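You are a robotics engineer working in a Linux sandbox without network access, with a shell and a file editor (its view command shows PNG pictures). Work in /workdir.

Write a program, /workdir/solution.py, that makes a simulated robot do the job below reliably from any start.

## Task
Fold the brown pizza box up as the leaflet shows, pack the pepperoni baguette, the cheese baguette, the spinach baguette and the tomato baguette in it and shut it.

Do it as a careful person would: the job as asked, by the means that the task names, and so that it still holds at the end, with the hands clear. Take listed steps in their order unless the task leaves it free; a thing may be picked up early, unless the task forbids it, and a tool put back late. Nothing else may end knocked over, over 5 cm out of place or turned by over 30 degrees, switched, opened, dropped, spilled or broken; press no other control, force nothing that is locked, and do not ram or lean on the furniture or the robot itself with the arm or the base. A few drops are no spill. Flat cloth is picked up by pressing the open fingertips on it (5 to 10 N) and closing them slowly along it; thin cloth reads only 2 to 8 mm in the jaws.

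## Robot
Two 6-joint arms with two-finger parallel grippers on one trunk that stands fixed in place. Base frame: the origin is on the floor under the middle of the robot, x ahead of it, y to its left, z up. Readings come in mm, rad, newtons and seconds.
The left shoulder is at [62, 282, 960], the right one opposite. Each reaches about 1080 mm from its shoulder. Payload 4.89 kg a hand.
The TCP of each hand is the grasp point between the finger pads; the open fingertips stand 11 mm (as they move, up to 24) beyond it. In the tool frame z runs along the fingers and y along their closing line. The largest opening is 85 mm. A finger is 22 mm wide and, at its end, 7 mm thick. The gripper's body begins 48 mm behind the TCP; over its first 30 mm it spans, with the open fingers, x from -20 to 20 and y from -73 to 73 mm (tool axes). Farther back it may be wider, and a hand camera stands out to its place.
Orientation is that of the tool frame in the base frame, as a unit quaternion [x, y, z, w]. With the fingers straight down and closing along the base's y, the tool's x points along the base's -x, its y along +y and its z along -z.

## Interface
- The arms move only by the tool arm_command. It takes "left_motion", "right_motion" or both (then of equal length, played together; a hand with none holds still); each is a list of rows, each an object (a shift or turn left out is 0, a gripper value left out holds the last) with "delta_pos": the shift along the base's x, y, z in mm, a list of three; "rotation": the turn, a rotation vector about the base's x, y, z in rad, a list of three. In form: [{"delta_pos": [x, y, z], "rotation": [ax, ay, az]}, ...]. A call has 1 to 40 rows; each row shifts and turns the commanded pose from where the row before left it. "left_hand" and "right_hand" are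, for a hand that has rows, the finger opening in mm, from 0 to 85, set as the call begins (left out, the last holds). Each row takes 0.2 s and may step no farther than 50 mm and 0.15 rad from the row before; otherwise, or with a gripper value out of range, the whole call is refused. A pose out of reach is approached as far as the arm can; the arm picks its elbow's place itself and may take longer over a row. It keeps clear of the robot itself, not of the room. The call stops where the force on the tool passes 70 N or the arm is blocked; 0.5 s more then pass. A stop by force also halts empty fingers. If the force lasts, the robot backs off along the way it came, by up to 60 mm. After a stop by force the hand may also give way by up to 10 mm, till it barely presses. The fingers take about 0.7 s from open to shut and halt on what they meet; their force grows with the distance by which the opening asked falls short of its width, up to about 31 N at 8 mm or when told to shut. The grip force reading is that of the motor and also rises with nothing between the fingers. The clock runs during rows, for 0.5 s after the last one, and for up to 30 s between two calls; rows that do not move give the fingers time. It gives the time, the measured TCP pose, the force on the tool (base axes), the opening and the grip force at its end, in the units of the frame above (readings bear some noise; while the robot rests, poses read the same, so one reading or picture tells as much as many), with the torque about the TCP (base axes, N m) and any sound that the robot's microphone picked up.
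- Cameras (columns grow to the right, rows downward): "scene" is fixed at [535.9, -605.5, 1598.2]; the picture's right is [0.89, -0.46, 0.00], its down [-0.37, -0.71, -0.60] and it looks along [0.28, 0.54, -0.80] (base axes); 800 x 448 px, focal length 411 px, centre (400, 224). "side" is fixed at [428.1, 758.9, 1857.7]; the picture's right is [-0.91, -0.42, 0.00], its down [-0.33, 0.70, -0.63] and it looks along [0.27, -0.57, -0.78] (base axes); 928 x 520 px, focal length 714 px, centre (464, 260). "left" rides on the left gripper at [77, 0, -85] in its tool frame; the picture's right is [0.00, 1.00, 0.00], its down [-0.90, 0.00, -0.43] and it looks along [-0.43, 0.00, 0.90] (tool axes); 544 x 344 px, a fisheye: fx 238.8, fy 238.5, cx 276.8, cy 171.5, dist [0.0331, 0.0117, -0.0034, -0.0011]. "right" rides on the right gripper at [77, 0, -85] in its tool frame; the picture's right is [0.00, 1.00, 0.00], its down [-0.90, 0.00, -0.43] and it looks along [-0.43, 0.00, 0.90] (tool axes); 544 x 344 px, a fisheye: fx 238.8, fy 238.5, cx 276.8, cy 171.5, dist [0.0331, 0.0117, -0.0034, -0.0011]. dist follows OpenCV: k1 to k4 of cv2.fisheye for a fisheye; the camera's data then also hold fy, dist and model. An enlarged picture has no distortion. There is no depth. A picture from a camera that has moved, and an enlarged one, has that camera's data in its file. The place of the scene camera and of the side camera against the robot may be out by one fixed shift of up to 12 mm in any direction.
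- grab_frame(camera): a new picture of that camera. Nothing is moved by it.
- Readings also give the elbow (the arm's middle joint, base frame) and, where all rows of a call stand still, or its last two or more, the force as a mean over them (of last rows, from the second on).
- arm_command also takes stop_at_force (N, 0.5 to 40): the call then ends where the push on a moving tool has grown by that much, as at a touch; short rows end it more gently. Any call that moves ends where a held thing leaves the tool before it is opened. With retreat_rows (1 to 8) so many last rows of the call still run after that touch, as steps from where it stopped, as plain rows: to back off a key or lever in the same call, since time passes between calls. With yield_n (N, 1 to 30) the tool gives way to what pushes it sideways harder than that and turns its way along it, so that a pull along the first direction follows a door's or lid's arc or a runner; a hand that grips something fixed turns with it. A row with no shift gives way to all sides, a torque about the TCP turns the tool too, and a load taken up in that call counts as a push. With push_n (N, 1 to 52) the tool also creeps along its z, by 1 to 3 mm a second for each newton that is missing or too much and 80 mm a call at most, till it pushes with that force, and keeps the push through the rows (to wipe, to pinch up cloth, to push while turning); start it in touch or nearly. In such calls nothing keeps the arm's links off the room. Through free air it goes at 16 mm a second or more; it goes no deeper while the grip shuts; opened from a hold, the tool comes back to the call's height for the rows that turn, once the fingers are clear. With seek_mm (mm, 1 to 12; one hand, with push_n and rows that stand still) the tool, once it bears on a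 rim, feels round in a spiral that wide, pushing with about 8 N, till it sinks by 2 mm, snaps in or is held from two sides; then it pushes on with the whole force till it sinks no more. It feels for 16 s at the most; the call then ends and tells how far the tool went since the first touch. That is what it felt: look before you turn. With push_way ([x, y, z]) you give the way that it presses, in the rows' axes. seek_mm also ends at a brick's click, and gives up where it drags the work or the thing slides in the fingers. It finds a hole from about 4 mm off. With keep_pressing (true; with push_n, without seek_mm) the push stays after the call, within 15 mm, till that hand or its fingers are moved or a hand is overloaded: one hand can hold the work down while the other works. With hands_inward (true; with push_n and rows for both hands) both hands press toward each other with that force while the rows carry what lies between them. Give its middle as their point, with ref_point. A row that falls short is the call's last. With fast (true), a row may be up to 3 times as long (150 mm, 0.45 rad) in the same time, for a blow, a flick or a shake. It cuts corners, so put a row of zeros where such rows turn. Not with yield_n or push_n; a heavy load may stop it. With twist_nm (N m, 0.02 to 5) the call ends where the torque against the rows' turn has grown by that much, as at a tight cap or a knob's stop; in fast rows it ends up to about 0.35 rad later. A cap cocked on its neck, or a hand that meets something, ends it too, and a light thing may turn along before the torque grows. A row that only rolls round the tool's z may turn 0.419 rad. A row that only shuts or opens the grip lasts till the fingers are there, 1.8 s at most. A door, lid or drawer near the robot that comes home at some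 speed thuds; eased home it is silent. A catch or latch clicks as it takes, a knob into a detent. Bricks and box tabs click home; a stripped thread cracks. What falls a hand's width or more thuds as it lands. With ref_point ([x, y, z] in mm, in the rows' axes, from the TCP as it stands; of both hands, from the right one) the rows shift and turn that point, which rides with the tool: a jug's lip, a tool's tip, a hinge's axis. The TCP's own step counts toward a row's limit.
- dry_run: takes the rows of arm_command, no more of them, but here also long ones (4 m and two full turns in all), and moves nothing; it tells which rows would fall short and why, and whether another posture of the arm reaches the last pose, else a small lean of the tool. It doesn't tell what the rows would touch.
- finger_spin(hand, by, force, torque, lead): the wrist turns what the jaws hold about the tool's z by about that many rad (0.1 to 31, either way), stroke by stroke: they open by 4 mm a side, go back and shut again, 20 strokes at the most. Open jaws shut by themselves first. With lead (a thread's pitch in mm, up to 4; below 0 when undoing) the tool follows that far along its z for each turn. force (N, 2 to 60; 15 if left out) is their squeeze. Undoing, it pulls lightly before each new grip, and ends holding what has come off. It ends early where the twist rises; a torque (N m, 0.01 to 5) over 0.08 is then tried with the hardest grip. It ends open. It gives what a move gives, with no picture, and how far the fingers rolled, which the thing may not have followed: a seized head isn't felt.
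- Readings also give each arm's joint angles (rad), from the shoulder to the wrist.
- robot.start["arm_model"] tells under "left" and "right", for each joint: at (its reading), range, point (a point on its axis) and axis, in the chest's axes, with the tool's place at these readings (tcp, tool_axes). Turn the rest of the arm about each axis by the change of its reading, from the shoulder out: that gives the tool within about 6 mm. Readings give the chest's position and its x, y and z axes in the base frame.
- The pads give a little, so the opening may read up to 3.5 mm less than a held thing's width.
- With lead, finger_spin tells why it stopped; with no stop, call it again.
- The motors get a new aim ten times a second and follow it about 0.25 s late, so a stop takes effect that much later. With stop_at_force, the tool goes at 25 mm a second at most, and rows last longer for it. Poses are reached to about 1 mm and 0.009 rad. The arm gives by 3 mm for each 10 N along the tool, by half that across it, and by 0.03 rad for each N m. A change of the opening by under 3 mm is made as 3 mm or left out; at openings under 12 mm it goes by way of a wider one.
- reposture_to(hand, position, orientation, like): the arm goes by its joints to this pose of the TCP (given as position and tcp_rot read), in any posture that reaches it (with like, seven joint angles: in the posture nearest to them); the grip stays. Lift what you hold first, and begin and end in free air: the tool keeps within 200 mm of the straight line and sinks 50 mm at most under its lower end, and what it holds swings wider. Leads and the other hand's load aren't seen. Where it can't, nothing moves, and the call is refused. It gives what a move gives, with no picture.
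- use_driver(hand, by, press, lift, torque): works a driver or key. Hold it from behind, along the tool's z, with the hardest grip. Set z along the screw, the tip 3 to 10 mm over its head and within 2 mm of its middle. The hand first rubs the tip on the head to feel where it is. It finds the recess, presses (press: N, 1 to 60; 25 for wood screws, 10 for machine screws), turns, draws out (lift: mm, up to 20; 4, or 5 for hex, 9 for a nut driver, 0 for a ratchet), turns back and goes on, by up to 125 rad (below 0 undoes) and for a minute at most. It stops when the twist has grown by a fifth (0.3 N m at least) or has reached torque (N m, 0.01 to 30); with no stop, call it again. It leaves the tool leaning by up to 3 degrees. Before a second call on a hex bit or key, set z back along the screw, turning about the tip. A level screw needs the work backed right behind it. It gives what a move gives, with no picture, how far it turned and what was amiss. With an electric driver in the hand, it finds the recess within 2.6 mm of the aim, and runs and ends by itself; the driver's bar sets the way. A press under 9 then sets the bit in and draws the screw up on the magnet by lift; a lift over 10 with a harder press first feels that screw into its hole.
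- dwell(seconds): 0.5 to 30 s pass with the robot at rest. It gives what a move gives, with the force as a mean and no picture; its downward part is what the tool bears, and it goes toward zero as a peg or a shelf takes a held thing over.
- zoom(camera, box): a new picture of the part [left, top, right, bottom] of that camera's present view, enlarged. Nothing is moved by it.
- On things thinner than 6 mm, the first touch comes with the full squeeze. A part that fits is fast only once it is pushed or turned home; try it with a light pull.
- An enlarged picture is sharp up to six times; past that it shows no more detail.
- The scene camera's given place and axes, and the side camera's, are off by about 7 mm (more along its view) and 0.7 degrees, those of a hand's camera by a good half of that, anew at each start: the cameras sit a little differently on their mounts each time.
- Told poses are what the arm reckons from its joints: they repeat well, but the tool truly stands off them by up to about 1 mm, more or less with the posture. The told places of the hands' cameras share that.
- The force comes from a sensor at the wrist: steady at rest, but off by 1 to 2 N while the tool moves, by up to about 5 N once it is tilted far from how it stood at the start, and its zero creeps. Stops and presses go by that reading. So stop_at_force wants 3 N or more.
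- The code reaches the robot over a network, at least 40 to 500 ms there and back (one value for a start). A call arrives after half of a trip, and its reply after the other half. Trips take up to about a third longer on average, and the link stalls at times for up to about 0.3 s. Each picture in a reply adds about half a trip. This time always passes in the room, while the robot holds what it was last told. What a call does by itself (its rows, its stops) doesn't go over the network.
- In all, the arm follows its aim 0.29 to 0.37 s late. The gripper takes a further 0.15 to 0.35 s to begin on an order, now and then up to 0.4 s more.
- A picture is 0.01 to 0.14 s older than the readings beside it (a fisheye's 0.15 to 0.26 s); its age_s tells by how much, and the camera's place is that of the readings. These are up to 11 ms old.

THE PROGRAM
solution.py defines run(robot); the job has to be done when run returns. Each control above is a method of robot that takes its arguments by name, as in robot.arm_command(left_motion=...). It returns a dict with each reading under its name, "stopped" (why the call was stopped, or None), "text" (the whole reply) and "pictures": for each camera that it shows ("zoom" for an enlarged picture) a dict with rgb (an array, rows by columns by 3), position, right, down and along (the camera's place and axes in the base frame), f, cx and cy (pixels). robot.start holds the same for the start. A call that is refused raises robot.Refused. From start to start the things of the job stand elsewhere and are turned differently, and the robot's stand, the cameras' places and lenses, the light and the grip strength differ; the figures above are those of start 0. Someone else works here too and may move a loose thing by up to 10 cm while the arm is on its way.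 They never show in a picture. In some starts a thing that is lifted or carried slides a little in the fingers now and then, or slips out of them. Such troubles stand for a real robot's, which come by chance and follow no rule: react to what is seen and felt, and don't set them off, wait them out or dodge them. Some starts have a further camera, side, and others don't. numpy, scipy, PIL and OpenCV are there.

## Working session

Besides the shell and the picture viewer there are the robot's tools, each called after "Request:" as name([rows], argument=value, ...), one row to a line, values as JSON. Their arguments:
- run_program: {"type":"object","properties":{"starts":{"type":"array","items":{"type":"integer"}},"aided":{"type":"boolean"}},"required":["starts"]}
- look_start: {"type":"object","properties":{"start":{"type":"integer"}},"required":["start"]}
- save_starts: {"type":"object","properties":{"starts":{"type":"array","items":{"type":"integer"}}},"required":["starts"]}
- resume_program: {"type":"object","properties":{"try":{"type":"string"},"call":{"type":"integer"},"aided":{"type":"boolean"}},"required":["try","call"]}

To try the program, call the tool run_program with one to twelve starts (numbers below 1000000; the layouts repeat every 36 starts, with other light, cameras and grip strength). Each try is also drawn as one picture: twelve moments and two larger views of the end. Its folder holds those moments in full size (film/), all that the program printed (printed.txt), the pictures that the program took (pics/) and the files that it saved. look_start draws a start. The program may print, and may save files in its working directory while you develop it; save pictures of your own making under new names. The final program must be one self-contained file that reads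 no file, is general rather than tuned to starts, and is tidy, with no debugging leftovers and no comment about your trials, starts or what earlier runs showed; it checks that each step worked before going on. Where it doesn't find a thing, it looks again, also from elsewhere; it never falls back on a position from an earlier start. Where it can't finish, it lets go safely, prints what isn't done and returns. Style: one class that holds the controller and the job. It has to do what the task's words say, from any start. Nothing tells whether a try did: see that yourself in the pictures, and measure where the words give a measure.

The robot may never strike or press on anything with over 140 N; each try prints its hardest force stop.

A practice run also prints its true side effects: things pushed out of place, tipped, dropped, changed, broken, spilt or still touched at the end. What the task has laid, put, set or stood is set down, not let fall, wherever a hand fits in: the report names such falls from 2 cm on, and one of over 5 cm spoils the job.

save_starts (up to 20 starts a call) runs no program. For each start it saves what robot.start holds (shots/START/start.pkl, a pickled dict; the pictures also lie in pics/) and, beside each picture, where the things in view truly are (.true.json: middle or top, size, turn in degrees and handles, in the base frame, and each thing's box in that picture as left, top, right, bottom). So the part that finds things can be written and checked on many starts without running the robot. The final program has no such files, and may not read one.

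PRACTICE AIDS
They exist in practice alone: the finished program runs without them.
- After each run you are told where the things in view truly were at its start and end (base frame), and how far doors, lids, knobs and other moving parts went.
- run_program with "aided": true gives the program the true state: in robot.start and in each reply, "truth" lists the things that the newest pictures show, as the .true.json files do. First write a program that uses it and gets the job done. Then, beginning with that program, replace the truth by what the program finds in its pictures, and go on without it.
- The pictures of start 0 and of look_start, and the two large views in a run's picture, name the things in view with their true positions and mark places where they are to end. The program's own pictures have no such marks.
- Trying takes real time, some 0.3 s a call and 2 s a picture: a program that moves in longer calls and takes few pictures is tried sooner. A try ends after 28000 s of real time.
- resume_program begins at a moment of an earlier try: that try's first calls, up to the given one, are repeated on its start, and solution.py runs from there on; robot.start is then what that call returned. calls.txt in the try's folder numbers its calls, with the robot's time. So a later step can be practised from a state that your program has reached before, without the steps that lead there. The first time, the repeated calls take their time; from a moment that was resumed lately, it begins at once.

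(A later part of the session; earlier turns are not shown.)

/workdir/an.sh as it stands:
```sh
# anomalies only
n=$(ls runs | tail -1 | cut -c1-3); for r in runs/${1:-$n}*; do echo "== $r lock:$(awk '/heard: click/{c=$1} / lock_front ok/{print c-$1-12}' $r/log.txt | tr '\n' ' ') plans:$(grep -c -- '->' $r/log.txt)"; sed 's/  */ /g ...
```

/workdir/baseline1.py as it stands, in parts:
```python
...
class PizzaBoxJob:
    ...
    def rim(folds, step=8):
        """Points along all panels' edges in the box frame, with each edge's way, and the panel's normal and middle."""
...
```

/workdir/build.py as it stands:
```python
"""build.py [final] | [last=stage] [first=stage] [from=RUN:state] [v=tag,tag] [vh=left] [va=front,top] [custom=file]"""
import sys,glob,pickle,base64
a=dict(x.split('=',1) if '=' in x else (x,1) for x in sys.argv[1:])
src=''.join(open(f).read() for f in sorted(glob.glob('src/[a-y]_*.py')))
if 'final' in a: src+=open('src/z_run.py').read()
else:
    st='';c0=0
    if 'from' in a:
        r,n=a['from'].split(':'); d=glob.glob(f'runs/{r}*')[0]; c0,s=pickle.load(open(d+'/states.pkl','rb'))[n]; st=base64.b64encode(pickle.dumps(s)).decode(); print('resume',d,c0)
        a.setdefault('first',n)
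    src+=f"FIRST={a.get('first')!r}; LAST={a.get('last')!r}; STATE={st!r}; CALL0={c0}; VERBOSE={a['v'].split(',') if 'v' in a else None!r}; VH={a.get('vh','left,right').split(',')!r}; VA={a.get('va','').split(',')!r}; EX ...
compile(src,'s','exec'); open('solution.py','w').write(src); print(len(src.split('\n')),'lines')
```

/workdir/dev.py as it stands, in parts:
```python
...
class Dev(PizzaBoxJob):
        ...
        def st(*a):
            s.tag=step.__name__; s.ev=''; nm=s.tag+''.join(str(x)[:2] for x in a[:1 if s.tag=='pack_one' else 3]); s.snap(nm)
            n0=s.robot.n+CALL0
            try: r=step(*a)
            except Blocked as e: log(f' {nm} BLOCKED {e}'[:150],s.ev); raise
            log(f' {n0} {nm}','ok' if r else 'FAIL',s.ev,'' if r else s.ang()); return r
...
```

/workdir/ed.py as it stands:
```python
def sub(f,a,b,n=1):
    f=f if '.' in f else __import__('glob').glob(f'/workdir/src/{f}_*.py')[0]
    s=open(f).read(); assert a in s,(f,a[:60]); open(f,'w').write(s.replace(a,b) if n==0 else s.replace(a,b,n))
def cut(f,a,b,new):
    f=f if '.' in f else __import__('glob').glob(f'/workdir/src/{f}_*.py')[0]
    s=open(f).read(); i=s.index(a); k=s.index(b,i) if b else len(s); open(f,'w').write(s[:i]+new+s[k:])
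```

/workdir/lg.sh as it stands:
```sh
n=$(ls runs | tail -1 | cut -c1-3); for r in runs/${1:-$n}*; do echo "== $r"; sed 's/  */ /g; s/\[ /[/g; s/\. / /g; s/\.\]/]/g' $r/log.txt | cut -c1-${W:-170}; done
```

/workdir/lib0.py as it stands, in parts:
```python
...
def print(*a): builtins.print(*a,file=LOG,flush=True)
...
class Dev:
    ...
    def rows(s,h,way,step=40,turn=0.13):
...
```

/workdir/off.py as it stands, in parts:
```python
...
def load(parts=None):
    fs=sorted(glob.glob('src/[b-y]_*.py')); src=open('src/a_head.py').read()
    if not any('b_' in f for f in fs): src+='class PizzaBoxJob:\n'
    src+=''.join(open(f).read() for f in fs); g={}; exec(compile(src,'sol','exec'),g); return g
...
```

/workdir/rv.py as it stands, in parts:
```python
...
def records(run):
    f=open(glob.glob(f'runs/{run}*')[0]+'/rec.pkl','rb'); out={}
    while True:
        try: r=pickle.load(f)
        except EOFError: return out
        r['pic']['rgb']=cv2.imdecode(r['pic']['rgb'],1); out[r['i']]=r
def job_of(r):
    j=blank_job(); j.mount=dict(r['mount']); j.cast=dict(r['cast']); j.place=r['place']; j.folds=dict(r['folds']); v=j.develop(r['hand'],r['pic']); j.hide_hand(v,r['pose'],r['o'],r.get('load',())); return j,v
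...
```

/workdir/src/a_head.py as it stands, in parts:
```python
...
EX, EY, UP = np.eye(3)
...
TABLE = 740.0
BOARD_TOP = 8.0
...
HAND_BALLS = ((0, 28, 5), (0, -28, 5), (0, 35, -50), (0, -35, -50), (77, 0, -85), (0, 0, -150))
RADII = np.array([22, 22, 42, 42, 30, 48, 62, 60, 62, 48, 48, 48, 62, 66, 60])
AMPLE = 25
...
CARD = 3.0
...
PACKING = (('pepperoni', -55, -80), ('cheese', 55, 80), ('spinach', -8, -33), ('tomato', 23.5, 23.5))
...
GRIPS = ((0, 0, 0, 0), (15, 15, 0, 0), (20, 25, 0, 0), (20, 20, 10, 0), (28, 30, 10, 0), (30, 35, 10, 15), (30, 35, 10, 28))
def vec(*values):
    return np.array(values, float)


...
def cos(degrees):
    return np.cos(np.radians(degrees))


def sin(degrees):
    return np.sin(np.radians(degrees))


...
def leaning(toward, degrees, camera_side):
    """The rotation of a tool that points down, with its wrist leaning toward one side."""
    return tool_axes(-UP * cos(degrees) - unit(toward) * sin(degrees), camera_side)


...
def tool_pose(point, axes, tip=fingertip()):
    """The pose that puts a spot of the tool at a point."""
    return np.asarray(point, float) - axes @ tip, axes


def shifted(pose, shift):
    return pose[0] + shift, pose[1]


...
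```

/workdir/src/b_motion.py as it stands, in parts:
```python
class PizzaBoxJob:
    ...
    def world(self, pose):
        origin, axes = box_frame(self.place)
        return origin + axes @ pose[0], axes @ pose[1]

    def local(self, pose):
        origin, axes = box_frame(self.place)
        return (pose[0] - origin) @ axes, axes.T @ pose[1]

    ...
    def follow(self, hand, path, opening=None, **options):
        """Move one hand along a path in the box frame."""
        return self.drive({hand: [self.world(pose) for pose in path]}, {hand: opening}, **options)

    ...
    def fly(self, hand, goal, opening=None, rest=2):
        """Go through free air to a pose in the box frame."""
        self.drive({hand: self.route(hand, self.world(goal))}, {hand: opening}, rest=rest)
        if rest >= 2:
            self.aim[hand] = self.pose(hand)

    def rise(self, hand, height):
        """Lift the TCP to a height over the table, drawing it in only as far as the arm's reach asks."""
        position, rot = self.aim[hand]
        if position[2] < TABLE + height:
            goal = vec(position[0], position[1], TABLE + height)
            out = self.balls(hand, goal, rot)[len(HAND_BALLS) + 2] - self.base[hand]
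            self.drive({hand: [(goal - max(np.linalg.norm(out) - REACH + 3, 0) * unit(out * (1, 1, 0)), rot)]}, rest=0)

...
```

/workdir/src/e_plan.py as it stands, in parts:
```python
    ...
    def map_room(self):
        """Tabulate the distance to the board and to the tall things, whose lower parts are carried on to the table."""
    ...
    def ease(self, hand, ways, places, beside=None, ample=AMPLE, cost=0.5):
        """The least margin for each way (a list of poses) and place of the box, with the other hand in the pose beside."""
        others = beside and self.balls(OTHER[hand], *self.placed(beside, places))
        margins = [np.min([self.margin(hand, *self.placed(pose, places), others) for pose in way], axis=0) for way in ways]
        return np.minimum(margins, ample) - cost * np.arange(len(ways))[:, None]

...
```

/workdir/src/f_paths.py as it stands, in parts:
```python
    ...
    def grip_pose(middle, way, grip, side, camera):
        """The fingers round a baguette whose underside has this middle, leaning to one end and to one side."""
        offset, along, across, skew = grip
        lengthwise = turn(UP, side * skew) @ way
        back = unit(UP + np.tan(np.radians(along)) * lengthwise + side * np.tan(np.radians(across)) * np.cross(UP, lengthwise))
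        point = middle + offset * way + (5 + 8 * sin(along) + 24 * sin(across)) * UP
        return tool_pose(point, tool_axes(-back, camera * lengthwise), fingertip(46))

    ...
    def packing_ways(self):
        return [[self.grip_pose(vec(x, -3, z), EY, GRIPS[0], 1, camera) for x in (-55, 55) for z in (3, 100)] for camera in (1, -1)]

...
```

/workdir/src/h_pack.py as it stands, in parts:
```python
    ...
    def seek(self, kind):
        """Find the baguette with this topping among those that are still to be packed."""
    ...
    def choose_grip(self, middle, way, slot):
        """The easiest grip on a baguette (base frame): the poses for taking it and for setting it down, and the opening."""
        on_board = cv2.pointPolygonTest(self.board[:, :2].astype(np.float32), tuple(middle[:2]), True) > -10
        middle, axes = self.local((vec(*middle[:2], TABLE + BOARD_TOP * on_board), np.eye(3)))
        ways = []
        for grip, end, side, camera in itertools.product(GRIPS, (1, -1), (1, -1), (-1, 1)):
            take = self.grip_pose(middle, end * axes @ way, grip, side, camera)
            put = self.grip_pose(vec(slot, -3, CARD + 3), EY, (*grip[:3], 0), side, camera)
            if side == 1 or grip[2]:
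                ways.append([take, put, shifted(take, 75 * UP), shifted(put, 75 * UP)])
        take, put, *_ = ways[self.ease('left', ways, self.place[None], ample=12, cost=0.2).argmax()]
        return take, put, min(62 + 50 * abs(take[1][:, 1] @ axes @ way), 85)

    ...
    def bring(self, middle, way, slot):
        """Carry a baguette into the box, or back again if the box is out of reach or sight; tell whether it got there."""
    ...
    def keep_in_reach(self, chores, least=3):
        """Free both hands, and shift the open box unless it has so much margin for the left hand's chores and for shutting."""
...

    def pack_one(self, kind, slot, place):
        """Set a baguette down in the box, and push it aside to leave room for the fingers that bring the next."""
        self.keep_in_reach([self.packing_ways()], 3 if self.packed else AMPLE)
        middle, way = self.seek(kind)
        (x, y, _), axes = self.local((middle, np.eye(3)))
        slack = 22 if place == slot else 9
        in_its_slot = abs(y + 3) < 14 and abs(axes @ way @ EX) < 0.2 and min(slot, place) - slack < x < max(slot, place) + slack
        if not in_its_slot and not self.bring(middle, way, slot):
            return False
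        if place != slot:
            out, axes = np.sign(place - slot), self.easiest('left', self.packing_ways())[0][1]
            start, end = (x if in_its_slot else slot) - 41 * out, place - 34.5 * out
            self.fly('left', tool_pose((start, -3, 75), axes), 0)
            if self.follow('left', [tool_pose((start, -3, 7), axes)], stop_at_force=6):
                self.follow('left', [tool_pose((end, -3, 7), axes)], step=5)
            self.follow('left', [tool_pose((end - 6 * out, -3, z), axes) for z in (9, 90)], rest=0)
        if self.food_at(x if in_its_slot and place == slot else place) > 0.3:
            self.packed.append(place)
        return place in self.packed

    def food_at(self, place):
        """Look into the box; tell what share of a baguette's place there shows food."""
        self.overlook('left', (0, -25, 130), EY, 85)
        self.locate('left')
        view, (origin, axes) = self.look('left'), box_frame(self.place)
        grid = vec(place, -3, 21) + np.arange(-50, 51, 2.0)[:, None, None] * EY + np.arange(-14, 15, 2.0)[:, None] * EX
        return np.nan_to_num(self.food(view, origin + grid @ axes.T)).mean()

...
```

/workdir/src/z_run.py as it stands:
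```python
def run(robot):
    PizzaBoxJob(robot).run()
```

```bash
cd /workdir && grep "pack_one.*lean=[1-9]" runs/0[678]*/log.txt | sed 's/runs\///; s/\/log.txt//; s/  */ /g' | cut -c1-130; echo; grep -c "pack_one.*lean=0" runs/0[678]*/log.txt | awk -F: '{s+=$2} END{print s}'; python - <<'E'
from rv import *
for run,k in (('086_start21','pepperoni'),('086_start19','cheese')):
  R=records(run); n=0
  for i,r in R.items():
    if r['tag']=='pack_one' and n<14:
        n+=1; t=r['T'][k+' baguette']; print(i,r['call'],round(r['o'],1),r['pose'][0].round(),r['pose'][1][:,2].round(2),t['centre'],t['yaw'],t.get('tilt'))
E
```

```text
067_start34: 324 pack_onepe ok lean=36 o=75 m=3 pep e=-1,-2,-2 seen=0.68 pep[-78. -8. 12.] -2 
067_start34: 347 pack_onech ok lean=25 o=62 m=3 che e=1,-1,0 seen=0.83 pep[-78. -8. 12.] -2 che[83. -2. 12.] 1 
067_start34: 367 pack_onesp ok lean=15 o=62 m=3 spi e=0,-2,-1 seen=0.97 pep[-82. -9. 12.] -0 che[83. -2. 12.] 1 spi[-36. -1. 12.] 
069_start0: 365 pack_onesp ok lean=15 o=62 m=5 spi e=-1,-0,0 seen=0.95 
069_start12: pack_oneto BLOCKED the left hand fell short of its aim lean=36 o=85 m=-48 tom e=147,-221,8 seen=-1.00 pep[-82. -4. 12
069_start12: pack_oneto BLOCKED the left hand fell short of its aim lean=36 o=85 m=-52 tom e=138,-221,8 seen=-1.00 pep[-82. -4. 12
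069_start12: pack_oneto BLOCKED the left hand fell short of its aim lean=36 o=85 m=-48 tom e=147,-221,8 seen=-1.00 pep[-82. -4. 12
072_start22: 336 pack_onepe ok lean=36 o=75 m=3 pep e=-1,-2,0 seen=0.74 
072_start22: 356 pack_onech ok lean=22 o=62 m=3 che e=-0,-2,-1 seen=0.75 
072_start27: 381 pack_onech ok lean=15 o=62 m=3 che e=0,-1,0 seen=0.82 
076_start1: 338 pack_onepe ok lean=15 o=62 m=3 pep e=-1,0,2 seen=0.78 
076_start4: 314 pack_onepe ok lean=15 o=62 m=3 pep e=-1,-0,1 seen=0.77 
084_start11: 366 pack_onech FAIL la=2,-0 la=0,2 lean=22 o=62 m=5 che e=2,0,0 seen=-1.00 pep[-82. -3. 12.] -1 che[ 32. 140. 38.] -1
084_start11: pack_onech BLOCKED the left hand fell short of its aim la=-3,12 la=-15,3 lean=22 o=62 m=22 che e=-8,-1,-2 seen=-1.00 
086_start20: 327 pack_onepe FAIL H la=3,-3 la=4,-5 H lean=36 o=75 m=3 pep e=1,0,0 seen=-1.00 s-=90 s+=89 e-+=90 e++=90 e--=87 e+-=
086_start20: 353 pack_onepe FAIL la=1,-2 lean=36 o=75 m=13 pep e=2,0,-1 seen=-1.00 s-=90 s+=89 e-+=90 e++=90 e--=87 e+-=86 front=9
086_start20: 364 pack_onepe FAIL la=3,-1 lean=36 o=75 m=13 pep e=3,1,-1 seen=-1.00 s-=90 s+=89 e-+=90 e++=90 e--=87 e+-=86 front=9
086_start20: 374 pack_onepe FAIL la=0,0 lean=36 o=75 m=18 pep e=2,0,2 seen=-1.00 s-=90 s+=89 e-+=90 e++=90 e--=87 e+-=86 front=90 
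086_start21: 322 pack_onepe FAIL H la=1,-4 la=-4,-1 H lean=22 o=62 m=3 pep e=-0,-1,-1 seen=-1.00 s-=90 s+=90 e-+=90 e++=90 e--=87 
086_start21: 346 pack_onepe ok la=0,-2 la=0,0 lean=22 o=62 m=3 pep e=-1,-0,0 seen=0.85 
086_start23: 303 pack_onepe ok H la=-2,-1 la=-3,1 lean=15 o=62 m=3 pep e=-1,1,1 seen=0.95 
086_start25: 355 pack_onech ok la=2,-2 la=2,0 lean=15 o=62 m=5 che e=1,-2,1 seen=0.96 
086_start25: 377 pack_onesp ok la=0,-2 la=-2,-0 lean=15 o=62 m=3 spi e=-1,0,0 seen=1.00 
086_start25: 398 pack_oneto ok la=-2,-4 la=-2,-14 lean=36 o=85 m=5 tom e=-1,-1,-1 seen=0.86 

94
55 328 40.2 [ 754. -160.  894.] [ 0.18 -0.11 -0.98] [939.0, 130.0, 757.0] 76.0 0
56 336 40.2 [ 664. -118.  954.] [ 0.  0. -1.] [939.0, 130.0, 757.0] 76.0 0
57 338 85.0 [821. 161. 965.] [-0. -0. -1.] [939.0, 130.0, 757.0] 76.0 0
58 340 85.0 [941. 157. 854.] [ 0.07 -0.37 -0.93] [939.0, 130.0, 757.0] 76.0 0
59 344 45.8 [944. 156. 780.] [ 0.07 -0.37 -0.93] [940.0, 129.0, 758.0] 75.0 0
60 349 85.0 [820. 162. 965.] [ 0.  0. -1.] [944.0, 135.0, 757.0] 81.0 0
61 351 85.0 [946. 162. 851.] [-0.06 -0.42 -0.91] [944.0, 135.0, 757.0] 81.0 0
62 356 45.8 [945. 162. 780.] [ 0.11 -0.36 -0.93] [944.0, 135.0, 757.0] 80.0 0
63 359 45.8 [653. -84. 847.] [-0.04 -0.37 -0.93] [642.0, -108.0, 825.0] 58.0 2
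64 368 85.0 [ 680. -154.  894.] [-0.  0. -1.] [623.0, -93.0, 752.0] 58.0 0
65 369 85.0 [ 680. -154.  894.] [-0.  0. -1.] [623.0, -93.0, 752.0] 58.0 0
66 371 85.0 [821. 163. 965.] [ 0. -0. -1.] [623.0, -93.0, 752.0] 58.0 0
67 373 85.0 [863. 152. 850.] [-0.01 -0.01 -1.  ] [623.0, -93.0, 752.0] 58.0 0
68 377 45.8 [862. 151. 774.] [ 0.01  0.   -1.  ] [623.0, -93.0, 752.0] 58.0 0
57 323 40.5 [ 720. -232.  895.] [ 0.18 -0.1  -0.98] [768.0, 113.0, 757.0] -22.0 0
58 331 40.5 [ 654. -118.  954.] [ 0. -0. -1.] [768.0, 113.0, 757.0] -22.0 0
59 333 85.1 [774. 145. 964.] [ 0.  0. -1.] [768.0, 113.0, 757.0] -22.0 0
60 335 85.1 [742.  39. 850.] [-0.01 -0.   -1.  ] [768.0, 113.0, 757.0] -22.0 0
61 339 46.0 [742.  36. 775.] [ 0.01  0.   -1.  ] [768.0, 113.0, 757.0] -22.0 0
62 342 46.0 [ 633. -114.  842.] [ 0.   -0.01 -1.  ] [768.0, 113.0, 757.0] -22.0 0
63 351 84.9 [ 674. -154.  894.] [ 0. -0. -1.] [768.0, 113.0, 757.0] -22.0 0
64 352 84.9 [ 674. -154.  894.] [ 0. -0. -1.] [768.0, 113.0, 757.0] -22.0 0
65 354 84.9 [773. 144. 965.] [-0. -0. -1.] [768.0, 113.0, 757.0] -22.0 0
66 356 84.9 [768. 113. 849.] [-0.  0. -1.] [768.0, 113.0, 757.0] -22.0 0
67 365 84.9 [774. 145. 964.] [ 0.  0. -1.] [766.0, 90.0, 757.0] -20.0 0
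68 367 84.9 [766.  89. 849.] [-0.    0.01 -1.  ] [766.0, 90.0, 757.0] -20.0 0
69 371 46.0 [767.  88. 774.] [ 0.   -0.01 -1.  ] [766.0, 89.0, 757.0] -20.0 0
70 374 46.0 [ 733. -156.  842.] [-0.  0. -1.] [733.0, -155.0, 825.0] -113.0 0
```

```bash
cd /workdir && python - <<'E'
from ed import *
sub('h','''        take, put, *_ = ways[self.ease('left', ways, self.place[None], ample=12, cost=0.2).argmax()]
''','''        card, body = cKDTree(self.rim(self.folds)[0]), slice(2, len(HAND_BALLS))
        gaps = np.array([min((card.query(position + HAND_BALLS[body] @ rot.T)[0] - RADII[body]).min() for position, rot in way[:2])
                         for way in ways])
        take, put, *_ = ways[(self.ease('left', ways, self.place[None], ample=12, cost=0.2)[:, 0] + np.minimum(gaps + 8, 0)).argmax()]
''')
cut('h','''    def pack_one''','''    def food_at''','''    def push_aside(self, source, place):
        """Slide a baguette across the box with the shut fingers."""
        out = np.sign(place - source)
        start, end = source - 41 * out, place - 34.5 * out
        ways = [[tool_pose((x, -3, z + 11 * sin(lean)), leaning(EY, lean, camera * EY))
                 for x, z in ((start, 75), (start, 7), (end, 7), (end - 6 * out, 9), (end - 6 * out, 90))]
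                for lean, camera in ((0, 1), (0, -1), (14, -1), (25, -1))]
        above, beside, pushed, *away = ways[self.ease('left', ways, self.place[None], ample=8).argmax()]
        self.fly('left', above, 0)
        if self.follow('left', [beside], stop_at_force=6):
            self.follow('left', [pushed], step=5)
            self.follow('left', away, rest=0)
        self.rise('left', 110)

    def pack_one(self, kind, slot, place):
        """Set a baguette down in the box, and push it aside to leave room for the fingers that bring the next."""
        self.keep_in_reach([self.packing_ways()], 3 if self.packed else AMPLE)
        middle, way = self.seek(kind)
        (x, y, _), axes = self.local((middle, np.eye(3)))
        slack = 22 if place == slot else 9
        if abs(y + 3) > 14 or abs(axes @ way @ EX) > 0.2 or not min(slot, place) - slack < x < max(slot, place) + slack:
            if not self.bring(middle, way, slot):
                return False
            x = slot
        if place == slot:
            place = x
        elif abs(place - x) > 9:
            self.push_aside(x, place)
        if self.food_at(place) > 0.3:
            self.packed.append(place)
        return place in self.packed

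''')
E
cat > t23.py <<'E'
from rv import *
import types
for run in sys.argv[1:]:
    R=records(run); st=list(pickle.load(open(glob.glob(f'runs/{run}*')[0]+'/states.pkl','rb')).values())[-1][1]; out=[]
    for i,r in R.items():
        if r['tag']=='pack_one' and r['o']>80 and 90<r['pose'][0][2]-TABLE<125 and np.linalg.norm(r['pose'][0][:2]-r['place'][:2])>120:
            j,v=job_of(r); j.edge=st['edge']; j.board=st['board']; j.obstacles=st['obstacles']; j.map_room()
            B={k:t for k,t in r['T'].items() if k.endswith('baguette')}; k=min(B,key=lambda k:np.linalg.norm(B[k]['centre'][:2]-r['pose'][0][:2])); t=B[k]
            slot={n:s for n,s,_ in PACKING}[k.split()[0]]
            t0=time.time(); take,put,o=j.choose_grip(np.array(t['centre']),vec(cos(t['yaw']),sin(t['yaw']),0),slot); w=j.world(take)[1]
            if np.abs(w-r['pose'][1]).max()>0.12: out.append(f"{k[:3]} {r['pose'][1][:,2]}{r['pose'][1][:,0]}->{w[:,2]}{w[:,0]} m={j.ease('left',[[take,put]],j.place[None]).max():.0f} {time.time()-t0:.1f}s")
    print(run,*out,sep='\n  ')
E
python t23.py 086_start20 086_start21 086_start25 086_start23 086_start13 086_start17 072_start22 067_start34 076_start1
```

```text
086_start20
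086_start21
  pep [ 0.07 -0.37 -0.93][-0.3  -0.9   0.33]->[ 0.24  0.29 -0.93][0.17 0.93 0.33] m=3 0.1s
  pep [-0.06 -0.42 -0.91][-0.15 -0.9   0.42]->[ 0.21  0.31 -0.93][0.09 0.94 0.33] m=3 0.1s
086_start25
  pep [ 0. -0. -1.][-0.1  -0.99 -0.  ]->[ 0.  0. -1.][0.09 1.   0.  ] m=3 0.1s
  che [ 0. -0. -1.][-0.16 -0.99  0.  ]->[ 0.  0. -1.][0.17 0.98 0.  ] m=3 0.1s
  tom [ 0.23 -0.54 -0.81][ 0.03 -0.83  0.56]->[ 0.33 -0.48 -0.81][ 0.19 -0.81  0.56] m=3 0.1s
086_start23
086_start13
  pep [-0. -0. -1.][-0.41 -0.91  0.  ]->[ 0.  0. -1.][0.42 0.91 0.  ] m=3 0.1s
  che [-0. -0. -1.][-0.5  -0.87  0.  ]->[ 0.  0. -1.][0.5  0.87 0.  ] m=3 0.1s
  spi [-0.01 -0.   -1.  ][-0.45 -0.89  0.  ]->[ 0.  0. -1.][0.44 0.9  0.  ] m=3 0.1s
  tom [-0. -0. -1.][-0.46 -0.89  0.  ]->[ 0.  0. -1.][0.47 0.88 0.  ] m=3 0.1s
086_start17
072_start22
067_start34
  che [ 0.52  0.04 -0.85][0.78 0.39 0.49]->[ 0.13 -0.4  -0.91][ 0.28 -0.86  0.42] m=3 0.1s
076_start1
  pep [ 0.  0. -1.][ 0.16 -0.99  0.  ]->[ 0.  0. -1.][-0.19  0.98  0.  ] m=3 0.1s
  che [-0. -0. -1.][ 0.11 -0.99 -0.  ]->[ 0.  0. -1.][-0.1   0.99  0.  ] m=3 0.1s
  spi [-0. -0. -1.][ 0.15 -0.99  0.  ]->[ 0.  0. -1.][-0.17  0.98  0.  ] m=3 0.1s
  tom [-0.01 -0.   -1.  ][ 0.15 -0.99  0.  ]->[ 0.  0. -1.][-0.14  0.99  0.  ] m=3 0.1s
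```

```bash
cd /workdir && cat > t24.py <<'E'
from rv import *
run='086_start20'; R=records(run); st=list(pickle.load(open(glob.glob(f'runs/{run}*')[0]+'/states.pkl','rb')).values())[-1][1]
r=R[64]; j,v=job_of(r); j.edge=st['edge']; j.board=st['board']; j.obstacles=st['obstacles']; j.map_room(); print(j.place,r['tp'],R[66]['tp'],R[68]['tp'],j.board)
t=r['T']['pepperoni baguette']; middle=np.array(t['centre']); way=vec(cos(t['yaw']),sin(t['yaw']),0); slot=-55
middle, axes = j.local((vec(*middle[:2], TABLE + BOARD_TOP), np.eye(3)))
card=cKDTree(j.rim(j.folds)[0]); rows=[]
for grip, end, side, camera in itertools.product(GRIPS, (1, -1), (1, -1), (-1, 1)):
    take = j.grip_pose(middle, end * axes @ way, grip, side, camera); put = j.grip_pose(vec(slot, -3, CARD + 3), EY, (*grip[:3], 0), side, camera)
    m=[j.ease('left',[[p]],j.place[None]).max() for p in (take,put,shifted(take,75*UP),shifted(put,75*UP))]
    rows.append((min(m),grip,end,side,camera,np.round(m),(card.query(take[0]+HAND_BALLS@take[1].T)[0]-RADII[:6]).round()))
for x in sorted(rows,key=lambda x:-x[0])[:12]: print(*x[1:])
E
python t24.py; python rv.py 086_start20 3 460 60 64 66
```

```text
[ 762.12 -102.74    3.84] [ 760.1  -102.95    4.72] [ 758.37 -103.9     5.11] [ 753.43 -107.28    6.33] [[ 725.4   163.03  748.  ]
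 [ 960.44  -42.64  748.  ]
 [1073.19   86.21  748.  ]
 [ 838.14  291.88  748.  ]]
(30, 35, 10, 15) -1 -1 -1 [18. 25. 24. 25.] [ 28. -12.  -2. -20.  69.  69.]
(30, 35, 10, 15) -1 -1 1 [18. 25. 24. 25.] [-12.  28. -20.  -2.  27.  69.]
(30, 35, 10, 28) -1 -1 -1 [13. 25. 25. 25.] [ 23.  -9.  -7. -24.  70.  67.]
(30, 35, 10, 28) -1 -1 1 [13. 25. 25. 25.] [ -9.  23. -24.  -7.  43.  67.]
(30, 35, 10, 15) 1 1 -1 [ 3. 25. 25. 25.] [ 39.  76.  48.  81.  82. 134.]
(30, 35, 10, 15) 1 1 1 [ 3. 25. 25. 25.] [ 76.  39.  81.  48. 147. 134.]
(30, 35, 10, 28) 1 1 -1 [ 3. 25. 25. 25.] [ 32.  77.  36.  78.  81. 125.]
(30, 35, 10, 28) 1 1 1 [ 3. 25. 25. 25.] [ 77.  32.  78.  36. 136. 125.]
(20, 20, 10, 0) -1 -1 -1 [ -4.  25. -12.  25.] [ 40.  -9.  20. -17.  74.  77.]
(20, 20, 10, 0) -1 -1 1 [ -4.  25. -12.  25.] [ -9.  40. -17.  20.  15.  77.]
(20, 20, 10, 0) 1 1 -1 [ -3.  25. -13.  25.] [ 33.  64.  36.  64.  63. 118.]
(20, 20, 10, 0) 1 1 1 [ -3.  25. -13.  25.] [ 64.  33.  64.  36. 135. 118.]
```

View /workdir/v/a.png

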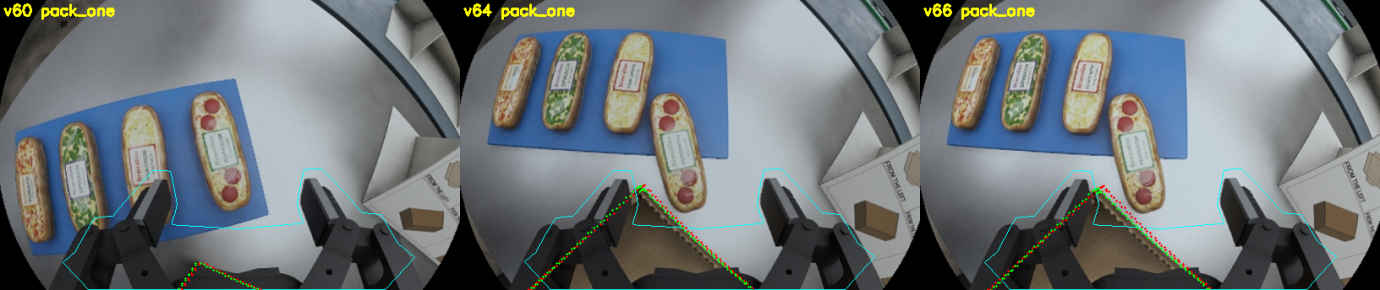

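```bash
cd /workdir && python - <<'E'
from ed import *
sub('h','''        take, put, *_ = ways[(self.ease('left', ways, self.place[None], ample=12, cost=0.2)[:, 0] + np.minimum(gaps + 8, 0)).argmax()]
''','''        ease = self.ease('left', ways, self.place[None], ample=12, cost=0.2)[:, 0]
        take, put, *_ = ways[(ease + 2 * np.minimum(gaps + 6, 0)).argmax()]
''')
E
python t23.py 086_start20 086_start14 086_start15 086_start19 086_start24 086_start23 086_start17 072_start22 | cut -c1-120; python build.py from=086_start20:pack_onepe first=pack
```

```text
086_start20
  pep [ 0.54  0.22 -0.81][0.61 0.56 0.56]->[ 0.34  0.16 -0.93][0.55 0.77 0.33] m=-24 0.1s
086_start14
  pep [ 0. -0. -1.][-0.31 -0.95  0.  ]->[ 0.  0. -1.][0.31 0.95 0.  ] m=3 0.1s
  che [ 0.   -0.01 -1.  ][-0.4  -0.91  0.  ]->[ 0.  0. -1.][0.39 0.92 0.  ] m=3 0.1s
  spi [-0. -0. -1.][-0.36 -0.93  0.  ]->[ 0.  0. -1.][0.33 0.95 0.  ] m=3 0.1s
  tom [-0.01 -0.   -1.  ][-0.35 -0.93  0.  ]->[ 0.  0. -1.][0.36 0.93 0.  ] m=3 0.1s
086_start15
086_start19
  spi [ 0. -0. -1.][ 0.95 -0.31  0.  ]->[ 0.  0. -1.][-0.95  0.31  0.  ] m=3 0.1s
  tom [-0. -0. -1.][ 0.95 -0.31  0.  ]->[ 0.  0. -1.][-0.94  0.34  0.  ] m=3 0.1s
086_start24
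  pep [-0.  0. -1.][-0.91 -0.41 -0.  ]->[ 0.  0. -1.][0.91 0.41 0.  ] m=3 0.1s
  che [-0.  0. -1.][-0.95 -0.31  0.  ]->[ 0.  0. -1.][0.95 0.33 0.  ] m=3 0.1s
  spi [-0.01 -0.   -1.  ][-0.91 -0.41  0.01]->[ 0.  0. -1.][0.92 0.39 0.  ] m=3 0.1s
  tom [-0. -0. -1.][-0.93 -0.36  0.  ]->[ 0.  0. -1.][0.93 0.36 0.  ] m=3 0.1s
086_start23
086_start17
072_start22
resume runs/086_start20 327
1577 lines
```

Request:
resume_program(try="086_start20", call=327, aided=true)

```text
start 20: the program ran to its end; ended at 875 s after 49 calls; force stops 0; side effects: none; picture: runs/087_start20/film.png
truly, at the start (base frame, mm): brown pizza box middle [788.0, -227.0, 741.0], turned 178.0 degrees; pepperoni baguette middle [995.0, 46.0, 757.0], turned 51.0 degrees; brown pizza box inside top [788.0, -228.0, 743.0], turned 178.0 degrees; cheese baguette middle [935.0, 98.0, 757.0], turned 46.0 degrees; spinach baguette middle [874.0, 151.0, 757.0], turned 50.0 degrees; tomato baguette middle [813.0, 203.0, 757.0], turned 48.0 degrees; brown pizza box right side middle [642.0, -222.0, 741.0], turned to 0.0 degrees (shut 90.0, open 0.0); brown pizza box right back ear middle [638.0, -334.0, 741.0], turned to 0.0 degrees (shut 90.0, open 0.0); brown pizza box right front ear middle [646.0, -109.0, 741.0], turned to -0.0 degrees (shut 90.0, open 0.0); brown pizza box back wall middle [784.0, -340.0, 741.0], turned to -0.0 degrees (shut 90.0, open 0.0); brown pizza box right lid wing middle [645.0, -447.0, 741.0], turned to 0.0 degrees (shut 90.0, open 0.0); brown pizza box front wall middle [791.0, -113.0, 741.0], turned to -0.0 degrees (shut 90.0, open 0.0); brown pizza box wall top middle [792.0, -84.0, 741.0], turned to -0.0 degrees (shut 90.0, open 0.0); brown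 pizza box lid middle [780.0, -448.0, 741.0], turned to 0.0 degrees (shut 90.0, open 0.0); brown pizza box inner wall middle [793.0, -54.0, 741.0], turned to -0.0 degrees (shut 90.0, open 0.0); brown pizza box left side middle [933.0, -232.0, 741.0], turned to 0.0 degrees (shut 90.0, open 0.0)
truly, at the end (base frame, mm): brown pizza box middle [763.0, -103.0, 741.0], turned -176.0 degrees; pepperoni baguette middle [995.0, 46.0, 757.0], turned 51.0 degrees; brown pizza box inside top [763.0, -104.0, 743.0], turned -176.0 degrees; cheese baguette middle [935.0, 98.0, 757.0], turned 46.0 degrees; spinach baguette middle [874.0, 151.0, 757.0], turned 50.0 degrees; tomato baguette middle [813.0, 203.0, 757.0], turned 48.0 degrees; brown pizza box left front ear middle [847.0, -13.0, 769.0], turned to 89.6 degrees (shut 90.0, open 0.0); brown pizza box left side middle [882.0, -94.0, 768.0], turned to 88.8 degrees (shut 90.0, open 0.0); brown pizza box wall top middle [757.0, -19.0, 795.0], turned to 81.5 degrees (shut 90.0, open 0.0); baguette board middle [904.0, 124.0, 744.0], turned 49.0 degrees; brown pizza box inner wall middle [757.0, -23.0, 770.0], turned to 97.7 degrees (shut 90.0, open 0.0); brown pizza box front wall middle [757.0, -16.0, 768.0], turned to 89.5 degrees (shut 90.0, open 0.0); brown pizza box left back ear middle [859.0, -181.0, 769.0], turned to 86.3 degrees (shut 90.0, open 0.0); brown pizza box left lid wing middle [889.0, -267.0, 850.0], turned to 91.6 degrees (shut 90.0, open 0.0); brown pizza box right front ear middle [668.0, -26.0, 768.0], turned to 89.6 degrees (shut 90.0, open 0.0); brown pizza box back wall middle [771.0, -210.0, 758.0], turned to 38.0 degrees (shut 90.0, open 0.0)
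truly, parts that move: brown pizza box right side turns from 90 (shut) to 0 (open) degrees: 0 at the start, 0 to 149.6 on the way, 90 at the end; brown pizza box right back ear turns from 90 (shut) to 0 (open) degrees: 0 at the start, -39.7 to 147.8 on the way, 86.9 at the end; brown pizza box right front ear turns from 90 (shut) to 0 (open) degrees: -0 at the start, -39.8 to 138.3 on the way, 89.6 at the end; brown pizza box back wall turns from 90 (shut) to 0 (open) degrees: -0 at the start, -0.1 to 90.5 on the way, 38 at the end; brown pizza box right lid wing turns from 90 (shut) to 0 (open) degrees: 0 at the start, 0 to 153.2 on the way, 90.9 at the end; brown pizza box front wall turns from 90 (shut) to 0 (open) degrees: -0 at the start, -0 to 90.6 on the way, 89.5 at the end; brown pizza box wall top turns from 90 (shut) to 0 (open) degrees: -0 at the start, -0 to 98.2 on the way, 81.5 at the end; brown pizza box lid turns from 90 (shut) to 0 (open) degrees: 0 at the start, 0 to 22.4 on the way, 8.2 at the end
Stopped: the pepperoni baguette is not in the box. Not done: packing the baguettes, shutting the box.
```

```bash
cd /workdir && W=200 sh lg.sh
```

```text
== runs/087_start20
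 plan [763.6 -202.8 -31 ]->[763.6 -102.8 4 ] v=133 m=25 [-12] 0.4s
 344 pack_one left (row 24: joint 3 at its end (1 is at the shoulder); short by 18.0 mm and 0.035 rad) m [-1, 25]
 pack_onepe BLOCKED the left hand fell short of its aim H lean=22 o=62 m=-19 pep e=-2,3,0 seen=-1.00 
 352 pack_one left (row 24: joint 3 at its end (1 is at the shoulder); short by 19.0 mm and 0.035 rad) m [0, 25]
 pack_onepe BLOCKED the left hand fell short of its aim lean=22 o=62 m=-19 pep e=-2,3,0 seen=-1.00 
 360 pack_one left (row 24: joint 3 at its end (1 is at the shoulder); short by 18.0 mm and 0.035 rad) m [0, 25]
 pack_onepe BLOCKED the left hand fell short of its aim lean=22 o=62 m=-19 pep e=-2,3,0 seen=-1.00 
 368 pack_one left (row 24: joint 3 at its end (1 is at the shoulder); short by 21.0 mm and 0.035 rad) m [0, 25]
 pack_onepe BLOCKED the left hand fell short of its aim lean=22 o=62 m=-19 pep e=-2,3,0 seen=-1.00 
end 376 s-=90 s+=89 e-+=90 e++=90 e--=87 e+-=86 front=90 top=82 inner=98 back=38 lid=8 flap=55 w-=91 w+=92 
```

```bash
cd /workdir && python - <<'E'
from ed import *
cut('h','''        gaps = np.array([min((card''','''        return take, put, min(62''','''        gaps = np.array([(card.query(position + HAND_BALLS[body] @ rot.T)[0] - RADII[body]).min() for (position, rot), *_ in ways])
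        ease = self.ease('left', ways, self.place[None], ample=12, cost=0)[:, 0]
        take, put, *_ = ways[(np.minimum(ease, 4 * ease) + 2 * np.minimum(gaps + 6, 0) - 0.2 * np.arange(len(ways))).argmax()]
''')
E
sed -i 's/if np.abs(w-r\[.pose.\]\[1\]).max()>0.12/if np.abs(w[:,2]-r["pose"][1][:,2]).max()>0.1/' t23.py
python t23.py 086_start20 086_start21 086_start25 086_start14 086_start15 086_start19 086_start24 086_start23 086_start17 072_start22 067_start34 | cut -c1-120
```

```text
086_start20
  pep [ 0.47  0.35 -0.81][0.44 0.7  0.56]->[ 0.03 -0.58 -0.81][-0.25 -0.79  0.56] m=3 0.1s
  pep [ 0.47  0.35 -0.81][0.44 0.7  0.56]->[ 0.03 -0.58 -0.81][-0.25 -0.79  0.56] m=3 0.1s
  pep [ 0.52  0.27 -0.81][0.55 0.62 0.56]->[ 0.03 -0.58 -0.81][-0.25 -0.79  0.56] m=3 0.1s
086_start21
  pep [-0.06 -0.42 -0.91][-0.15 -0.9   0.42]->[ 0.11 -0.36 -0.93][-0.21 -0.92  0.33] m=3 0.1s
086_start25
  tom [ 0.23 -0.54 -0.81][ 0.03 -0.83  0.56]->[ 0.33 -0.48 -0.81][ 0.19 -0.81  0.56] m=3 0.1s
086_start14
086_start15
086_start19
086_start24
086_start23
086_start17
072_start22
067_start34
  che [ 0.52  0.04 -0.85][0.78 0.39 0.49]->[ 0.13 -0.4  -0.91][ 0.28 -0.86  0.42] m=3 0.1s
```

```bash
cd /workdir && python build.py from=086_start20:pack_onepe first=pack
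```

```text
resume runs/086_start20 327
1576 lines
```

Request:
resume_program(try="086_start20", call=327, aided=true)

```text
start 20: the program ran to its end; ended at 913 s after 74 calls; force stops 0; side effects: baguette was dropped, not set down; pepperoni baguette was let fall 4 cm into its place; picture: runs/088_start20/film.png
truly, at the start (base frame, mm): brown pizza box middle [788.0, -227.0, 741.0], turned 178.0 degrees; pepperoni baguette middle [995.0, 46.0, 757.0], turned 51.0 degrees; brown pizza box inside top [788.0, -228.0, 743.0], turned 178.0 degrees; cheese baguette middle [935.0, 98.0, 757.0], turned 46.0 degrees; spinach baguette middle [874.0, 151.0, 757.0], turned 50.0 degrees; tomato baguette middle [813.0, 203.0, 757.0], turned 48.0 degrees; brown pizza box right side middle [642.0, -222.0, 741.0], turned to 0.0 degrees (shut 90.0, open 0.0); brown pizza box right back ear middle [638.0, -334.0, 741.0], turned to 0.0 degrees (shut 90.0, open 0.0); brown pizza box right front ear middle [646.0, -109.0, 741.0], turned to -0.0 degrees (shut 90.0, open 0.0); brown pizza box back wall middle [784.0, -340.0, 741.0], turned to -0.0 degrees (shut 90.0, open 0.0); brown pizza box right lid wing middle [645.0, -447.0, 741.0], turned to 0.0 degrees (shut 90.0, open 0.0); brown pizza box front wall middle [791.0, -113.0, 741.0], turned to -0.0 degrees (shut 90.0, open 0.0); brown pizza box wall top middle [792.0, -84.0, 741.0], turned to -0.0 degrees (shut 90.0, open 0.0); brown pizza box lid middle [780.0, -448.0, 741.0], turned to 0.0 degrees (shut 90.0, open 0.0); brown pizza box inner wall middle [793.0, -54.0, 741.0], turned to -0.0 degrees (shut 90.0, open 0.0); brown pizza box left side middle [933.0, -232.0, 741.0], turned to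 0.0 degrees (shut 90.0, open 0.0)
truly, at the end (base frame, mm): brown pizza box middle [762.0, -102.0, 741.0], turned -175.0 degrees; pepperoni baguette middle [871.0, 21.0, 755.0], turned 168.0 degrees; brown pizza box inside top [762.0, -104.0, 743.0], turned -175.0 degrees; cheese baguette middle [935.0, 98.0, 757.0], turned 46.0 degrees; spinach baguette middle [874.0, 151.0, 757.0], turned 50.0 degrees; tomato baguette middle [813.0, 203.0, 757.0], turned 48.0 degrees; brown pizza box wall top middle [756.0, -19.0, 795.0], turned to 81.6 degrees (shut 90.0, open 0.0); brown pizza box front wall middle [755.0, -16.0, 768.0], turned to 89.5 degrees (shut 90.0, open 0.0); brown pizza box inner wall middle [756.0, -23.0, 769.0], turned to 97.5 degrees (shut 90.0, open 0.0); brown pizza box left side middle [882.0, -93.0, 768.0], turned to 88.8 degrees (shut 90.0, open 0.0); baguette board middle [904.0, 125.0, 744.0], turned 49.0 degrees; brown pizza box left back ear middle [859.0, -180.0, 769.0], turned to 86.1 degrees (shut 90.0, open 0.0); brown pizza box right side middle [644.0, -112.0, 768.0], turned to 90.0 degrees (shut 90.0, open 0.0); brown pizza box back wall middle [771.0, -210.0, 758.0], turned to 37.5 degrees (shut 90.0, open 0.0); brown pizza box left lid wing middle [890.0, -266.0, 849.0], turned to 91.6 degrees (shut 90.0, open 0.0); brown pizza box right back ear middle [680.0, -194.0, 768.0], turned to 86.8 degrees (shut 90.0, open 0.0)
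truly, parts that move: brown pizza box right side turns from 90 (shut) to 0 (open) degrees: 0 at the start, 0 to 90 on the way, 90 at the end; brown pizza box right back ear turns from 90 (shut) to 0 (open) degrees: 0 at the start, 0 to 87 on the way, 86.8 at the end; brown pizza box right front ear turns from 90 (shut) to 0 (open) degrees: -0 at the start, -0 to 89.6 on the way, 89.6 at the end; brown pizza box back wall turns from 90 (shut) to 0 (open) degrees: -0 at the start, -0 to 38.3 on the way, 37.5 at the end; brown pizza box right lid wing turns from 90 (shut) to 0 (open) degrees: 0 at the start, 0 to 90.9 on the way, 90.9 at the end; brown pizza box front wall turns from 90 (shut) to 0 (open) degrees: -0 at the start, -0 to 89.6 on the way, 89.5 at the end; brown pizza box wall top turns from 90 (shut) to 0 (open) degrees: -0 at the start, -0 to 81.7 on the way, 81.6 at the end; brown pizza box lid turns from 90 (shut) to 0 (open) degrees: 0 at the start, 0 to 8.7 on the way, 7.8 at the end
Stopped: the pepperoni baguette is not in the box. Not done: packing the baguettes, shutting the box.
```

```bash
cd /workdir && W=200 sh lg.sh
```

```text
== runs/088_start20
 plan [763.6 -202.8 -31 ]->[763.6 -102.8 4 ] v=133 m=25 [-11] 0.4s
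 loc v6 pack_one sh=0.83 mv=26 err=[-0.3 -0.1 -0 ]
 327 pack_onepe FAIL H la=4,-2 la=4,-5 H lean=36 o=75 m=3 pep e=2,1,0 seen=-1.00 pep[110 119 14] 77 tilt7 s-=90 s+=89 e-+=90 e--=87 e+-=86 front=90 top=81 inner=98 back=38 lid=8 flap=55 w-=91 w+=92
 plan [763.9 -125.8 -2.2]->[763.9 -100.8 4.8] v=133 m=25 [-9] 0.3s
 355 pack_onepe FAIL la=-2,2 lean=22 o=62 m=3 pep e=-2,-0,0 seen=-1.00 pep[119 114 15] 74 tilt8 s-=90 s+=89 e-+=90 e--=87 e+-=86 front=90 top=82 inner=98 back=38 lid=8 flap=55 w-=91 w+=92
 377 pack_onepe FAIL la=-5,3 lean=22 o=62 m=3 pep e=-5,1,0 seen=-1.00 pep[118 114 15] 74 tilt8 s-=90 s+=89 e-+=90 e--=87 e+-=86 front=90 top=82 inner=98 back=38 lid=8 flap=55 w-=91 w+=92
 387 pack_onepe FAIL la=-2,2 lean=22 o=62 m=3 pep e=-2,-0,0 seen=-1.00 pep[118 114 15] 74 tilt8 s-=90 s+=89 e-+=90 e--=87 e+-=86 front=90 top=82 inner=98 back=38 lid=8 flap=55 w-=91 w+=92
end 401 s-=90 s+=89 e-+=90 e--=87 e+-=86 front=90 top=82 inner=98 back=38 lid=8 flap=55 w-=91 w+=92 pep[118 114 15] 74 tilt8
```

```bash
cd /workdir; python - <<'E'
from rv import *
for run,k in (('088','pepperoni'),('086_start25','tomato'),('072_start22','pepperoni'),('067_start34','pepperoni')):
  R=records(run); n=0; print(run)
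  for i,r in R.items():
    if r['tag']=='pack_one' and r['pose'][1][2,2]>-0.95 and n<9:
        n+=1; t=r['T'][k+' baguette']; print(' ',i,r['call'],round(r['o'],1),r['pose'][0].round(),r['pose'][1][:,2].round(2),t['centre'],t['yaw'],t.get('tilt'),'in tool',((np.array(t['centre'])-r['pose'][0])@r['pose'][1]).round())
E
sed -n 345,358p runs/088*/calls.txt | tr '\n' ';'; python rv.py 088 3 460 4 5 6 
```

```text
088
  4 18 85.2 [960.  18. 853.] [ 0.54  0.22 -0.81] [995.0, 46.0, 757.0] 51.0 0 in tool [-16. -19. 103.]
  5 22 44.8 [965.  21. 780.] [ 0.54  0.22 -0.81] [999.0, 47.0, 757.0] 44.0 0 in tool [22. -5. 43.]
  6 26 0.0 [710. -69. 847.] [-0.11 -0.58 -0.81] [880.0, -10.0, 754.0] 165.0 7 in tool [ -76. -186.   23.]
  7 28 0.0 [713. -84. 847.] [-0.16 -0.56 -0.81] [880.0, -10.0, 754.0] 165.0 7 in tool [-102. -177.    7.]
  11 44 85.2 [845.  32. 855.] [ 0.3  -0.23 -0.93] [871.0, 21.0, 755.0] 168.0 8 in tool [  7.  13. 103.]
  13 54 85.2 [845.  31. 854.] [ 0.29 -0.23 -0.93] [871.0, 21.0, 755.0] 168.0 8 in tool [  8.  13. 102.]
  15 64 85.2 [846.  31. 854.] [ 0.29 -0.23 -0.93] [871.0, 21.0, 755.0] 168.0 8 in tool [  7.  13. 102.]
086_start25
  78 402 85.1 [1025.  221.  854.] [ 0.23 -0.54 -0.81] [1031.0, 178.0, 757.0] -98.0 0 in tool [-19.  17. 103.]
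  79 406 44.5 [1030.  217.  781.] [ 0.32 -0.49 -0.81] [1044.0, 176.0, 757.0] -79.0 0 in tool [22.  4. 44.]
  80 409 44.5 [762. -52. 847.] [-0.08 -0.58 -0.81] [745.0, -92.0, 823.0] -119.0 0 in tool [23.  5. 44.]
072_start22
  60 340 85.2 [986.  75. 854.] [ 0.17 -0.56 -0.81] [986.0, 35.0, 757.0] 78.0 0 in tool [-22.  19. 101.]
  61 346 44.5 [660. -59. 847.] [-0.11 -0.57 -0.81] [641.0, -99.0, 825.0] 58.0 0 in tool [24.  4. 43.]
  65 360 85.2 [913.  81. 854.] [ 0.05 -0.38 -0.93] [622.0, -92.0, 752.0] 64.0 0 in tool [217. 238. 146.]
  66 366 46.0 [ 752. -115.  847.] [ 0.01 -0.37 -0.93] [622.0, -92.0, 752.0] 64.0 0 in tool [  8. 143.  79.]
067_start34
  4 17 84.8 [1017.  107.  854.] [ 0.52  0.04 -0.85] [1076.0, 172.0, 757.0] 113.0 0 in tool [ 24. -56. 116.]
  5 20 84.8 [1054.  208.  854.] [ 0.45 -0.38 -0.81] [1076.0, 172.0, 757.0] 113.0 0 in tool [-19.  20. 102.]
  6 26 44.0 [660. -63. 847.] [ 0.04 -0.59 -0.81] [653.0, -105.0, 825.0] 74.0 0 in tool [23.  3. 43.]
  10 40 84.8 [992. 168. 850.] [ 0.13 -0.41 -0.9 ] [629.0, -101.0, 752.0] 78.0 0 in tool [ 88. 427. 153.]
  11 46 45.5 [763. -91. 844.] [-0.07 -0.41 -0.91] [629.0, -101.0, 752.0] 78.0 0 in tool [ -9. 130.  97.]
345 798.5 s grab_frame;346 800.6 s arm_command;347 803.8 s arm_command;348 806.3 s arm_command;349 806.4 s grab_frame;350 808.9 s arm_command;351 813.9 s arm_command;352 820.5 s arm_command;353 820.5 s grab_frame;354 824.3 s arm_command;355 824.4 s grab_frame;356 825.7 s arm_command;357 827.0 s arm_command;358 832.3 s arm_command;
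```

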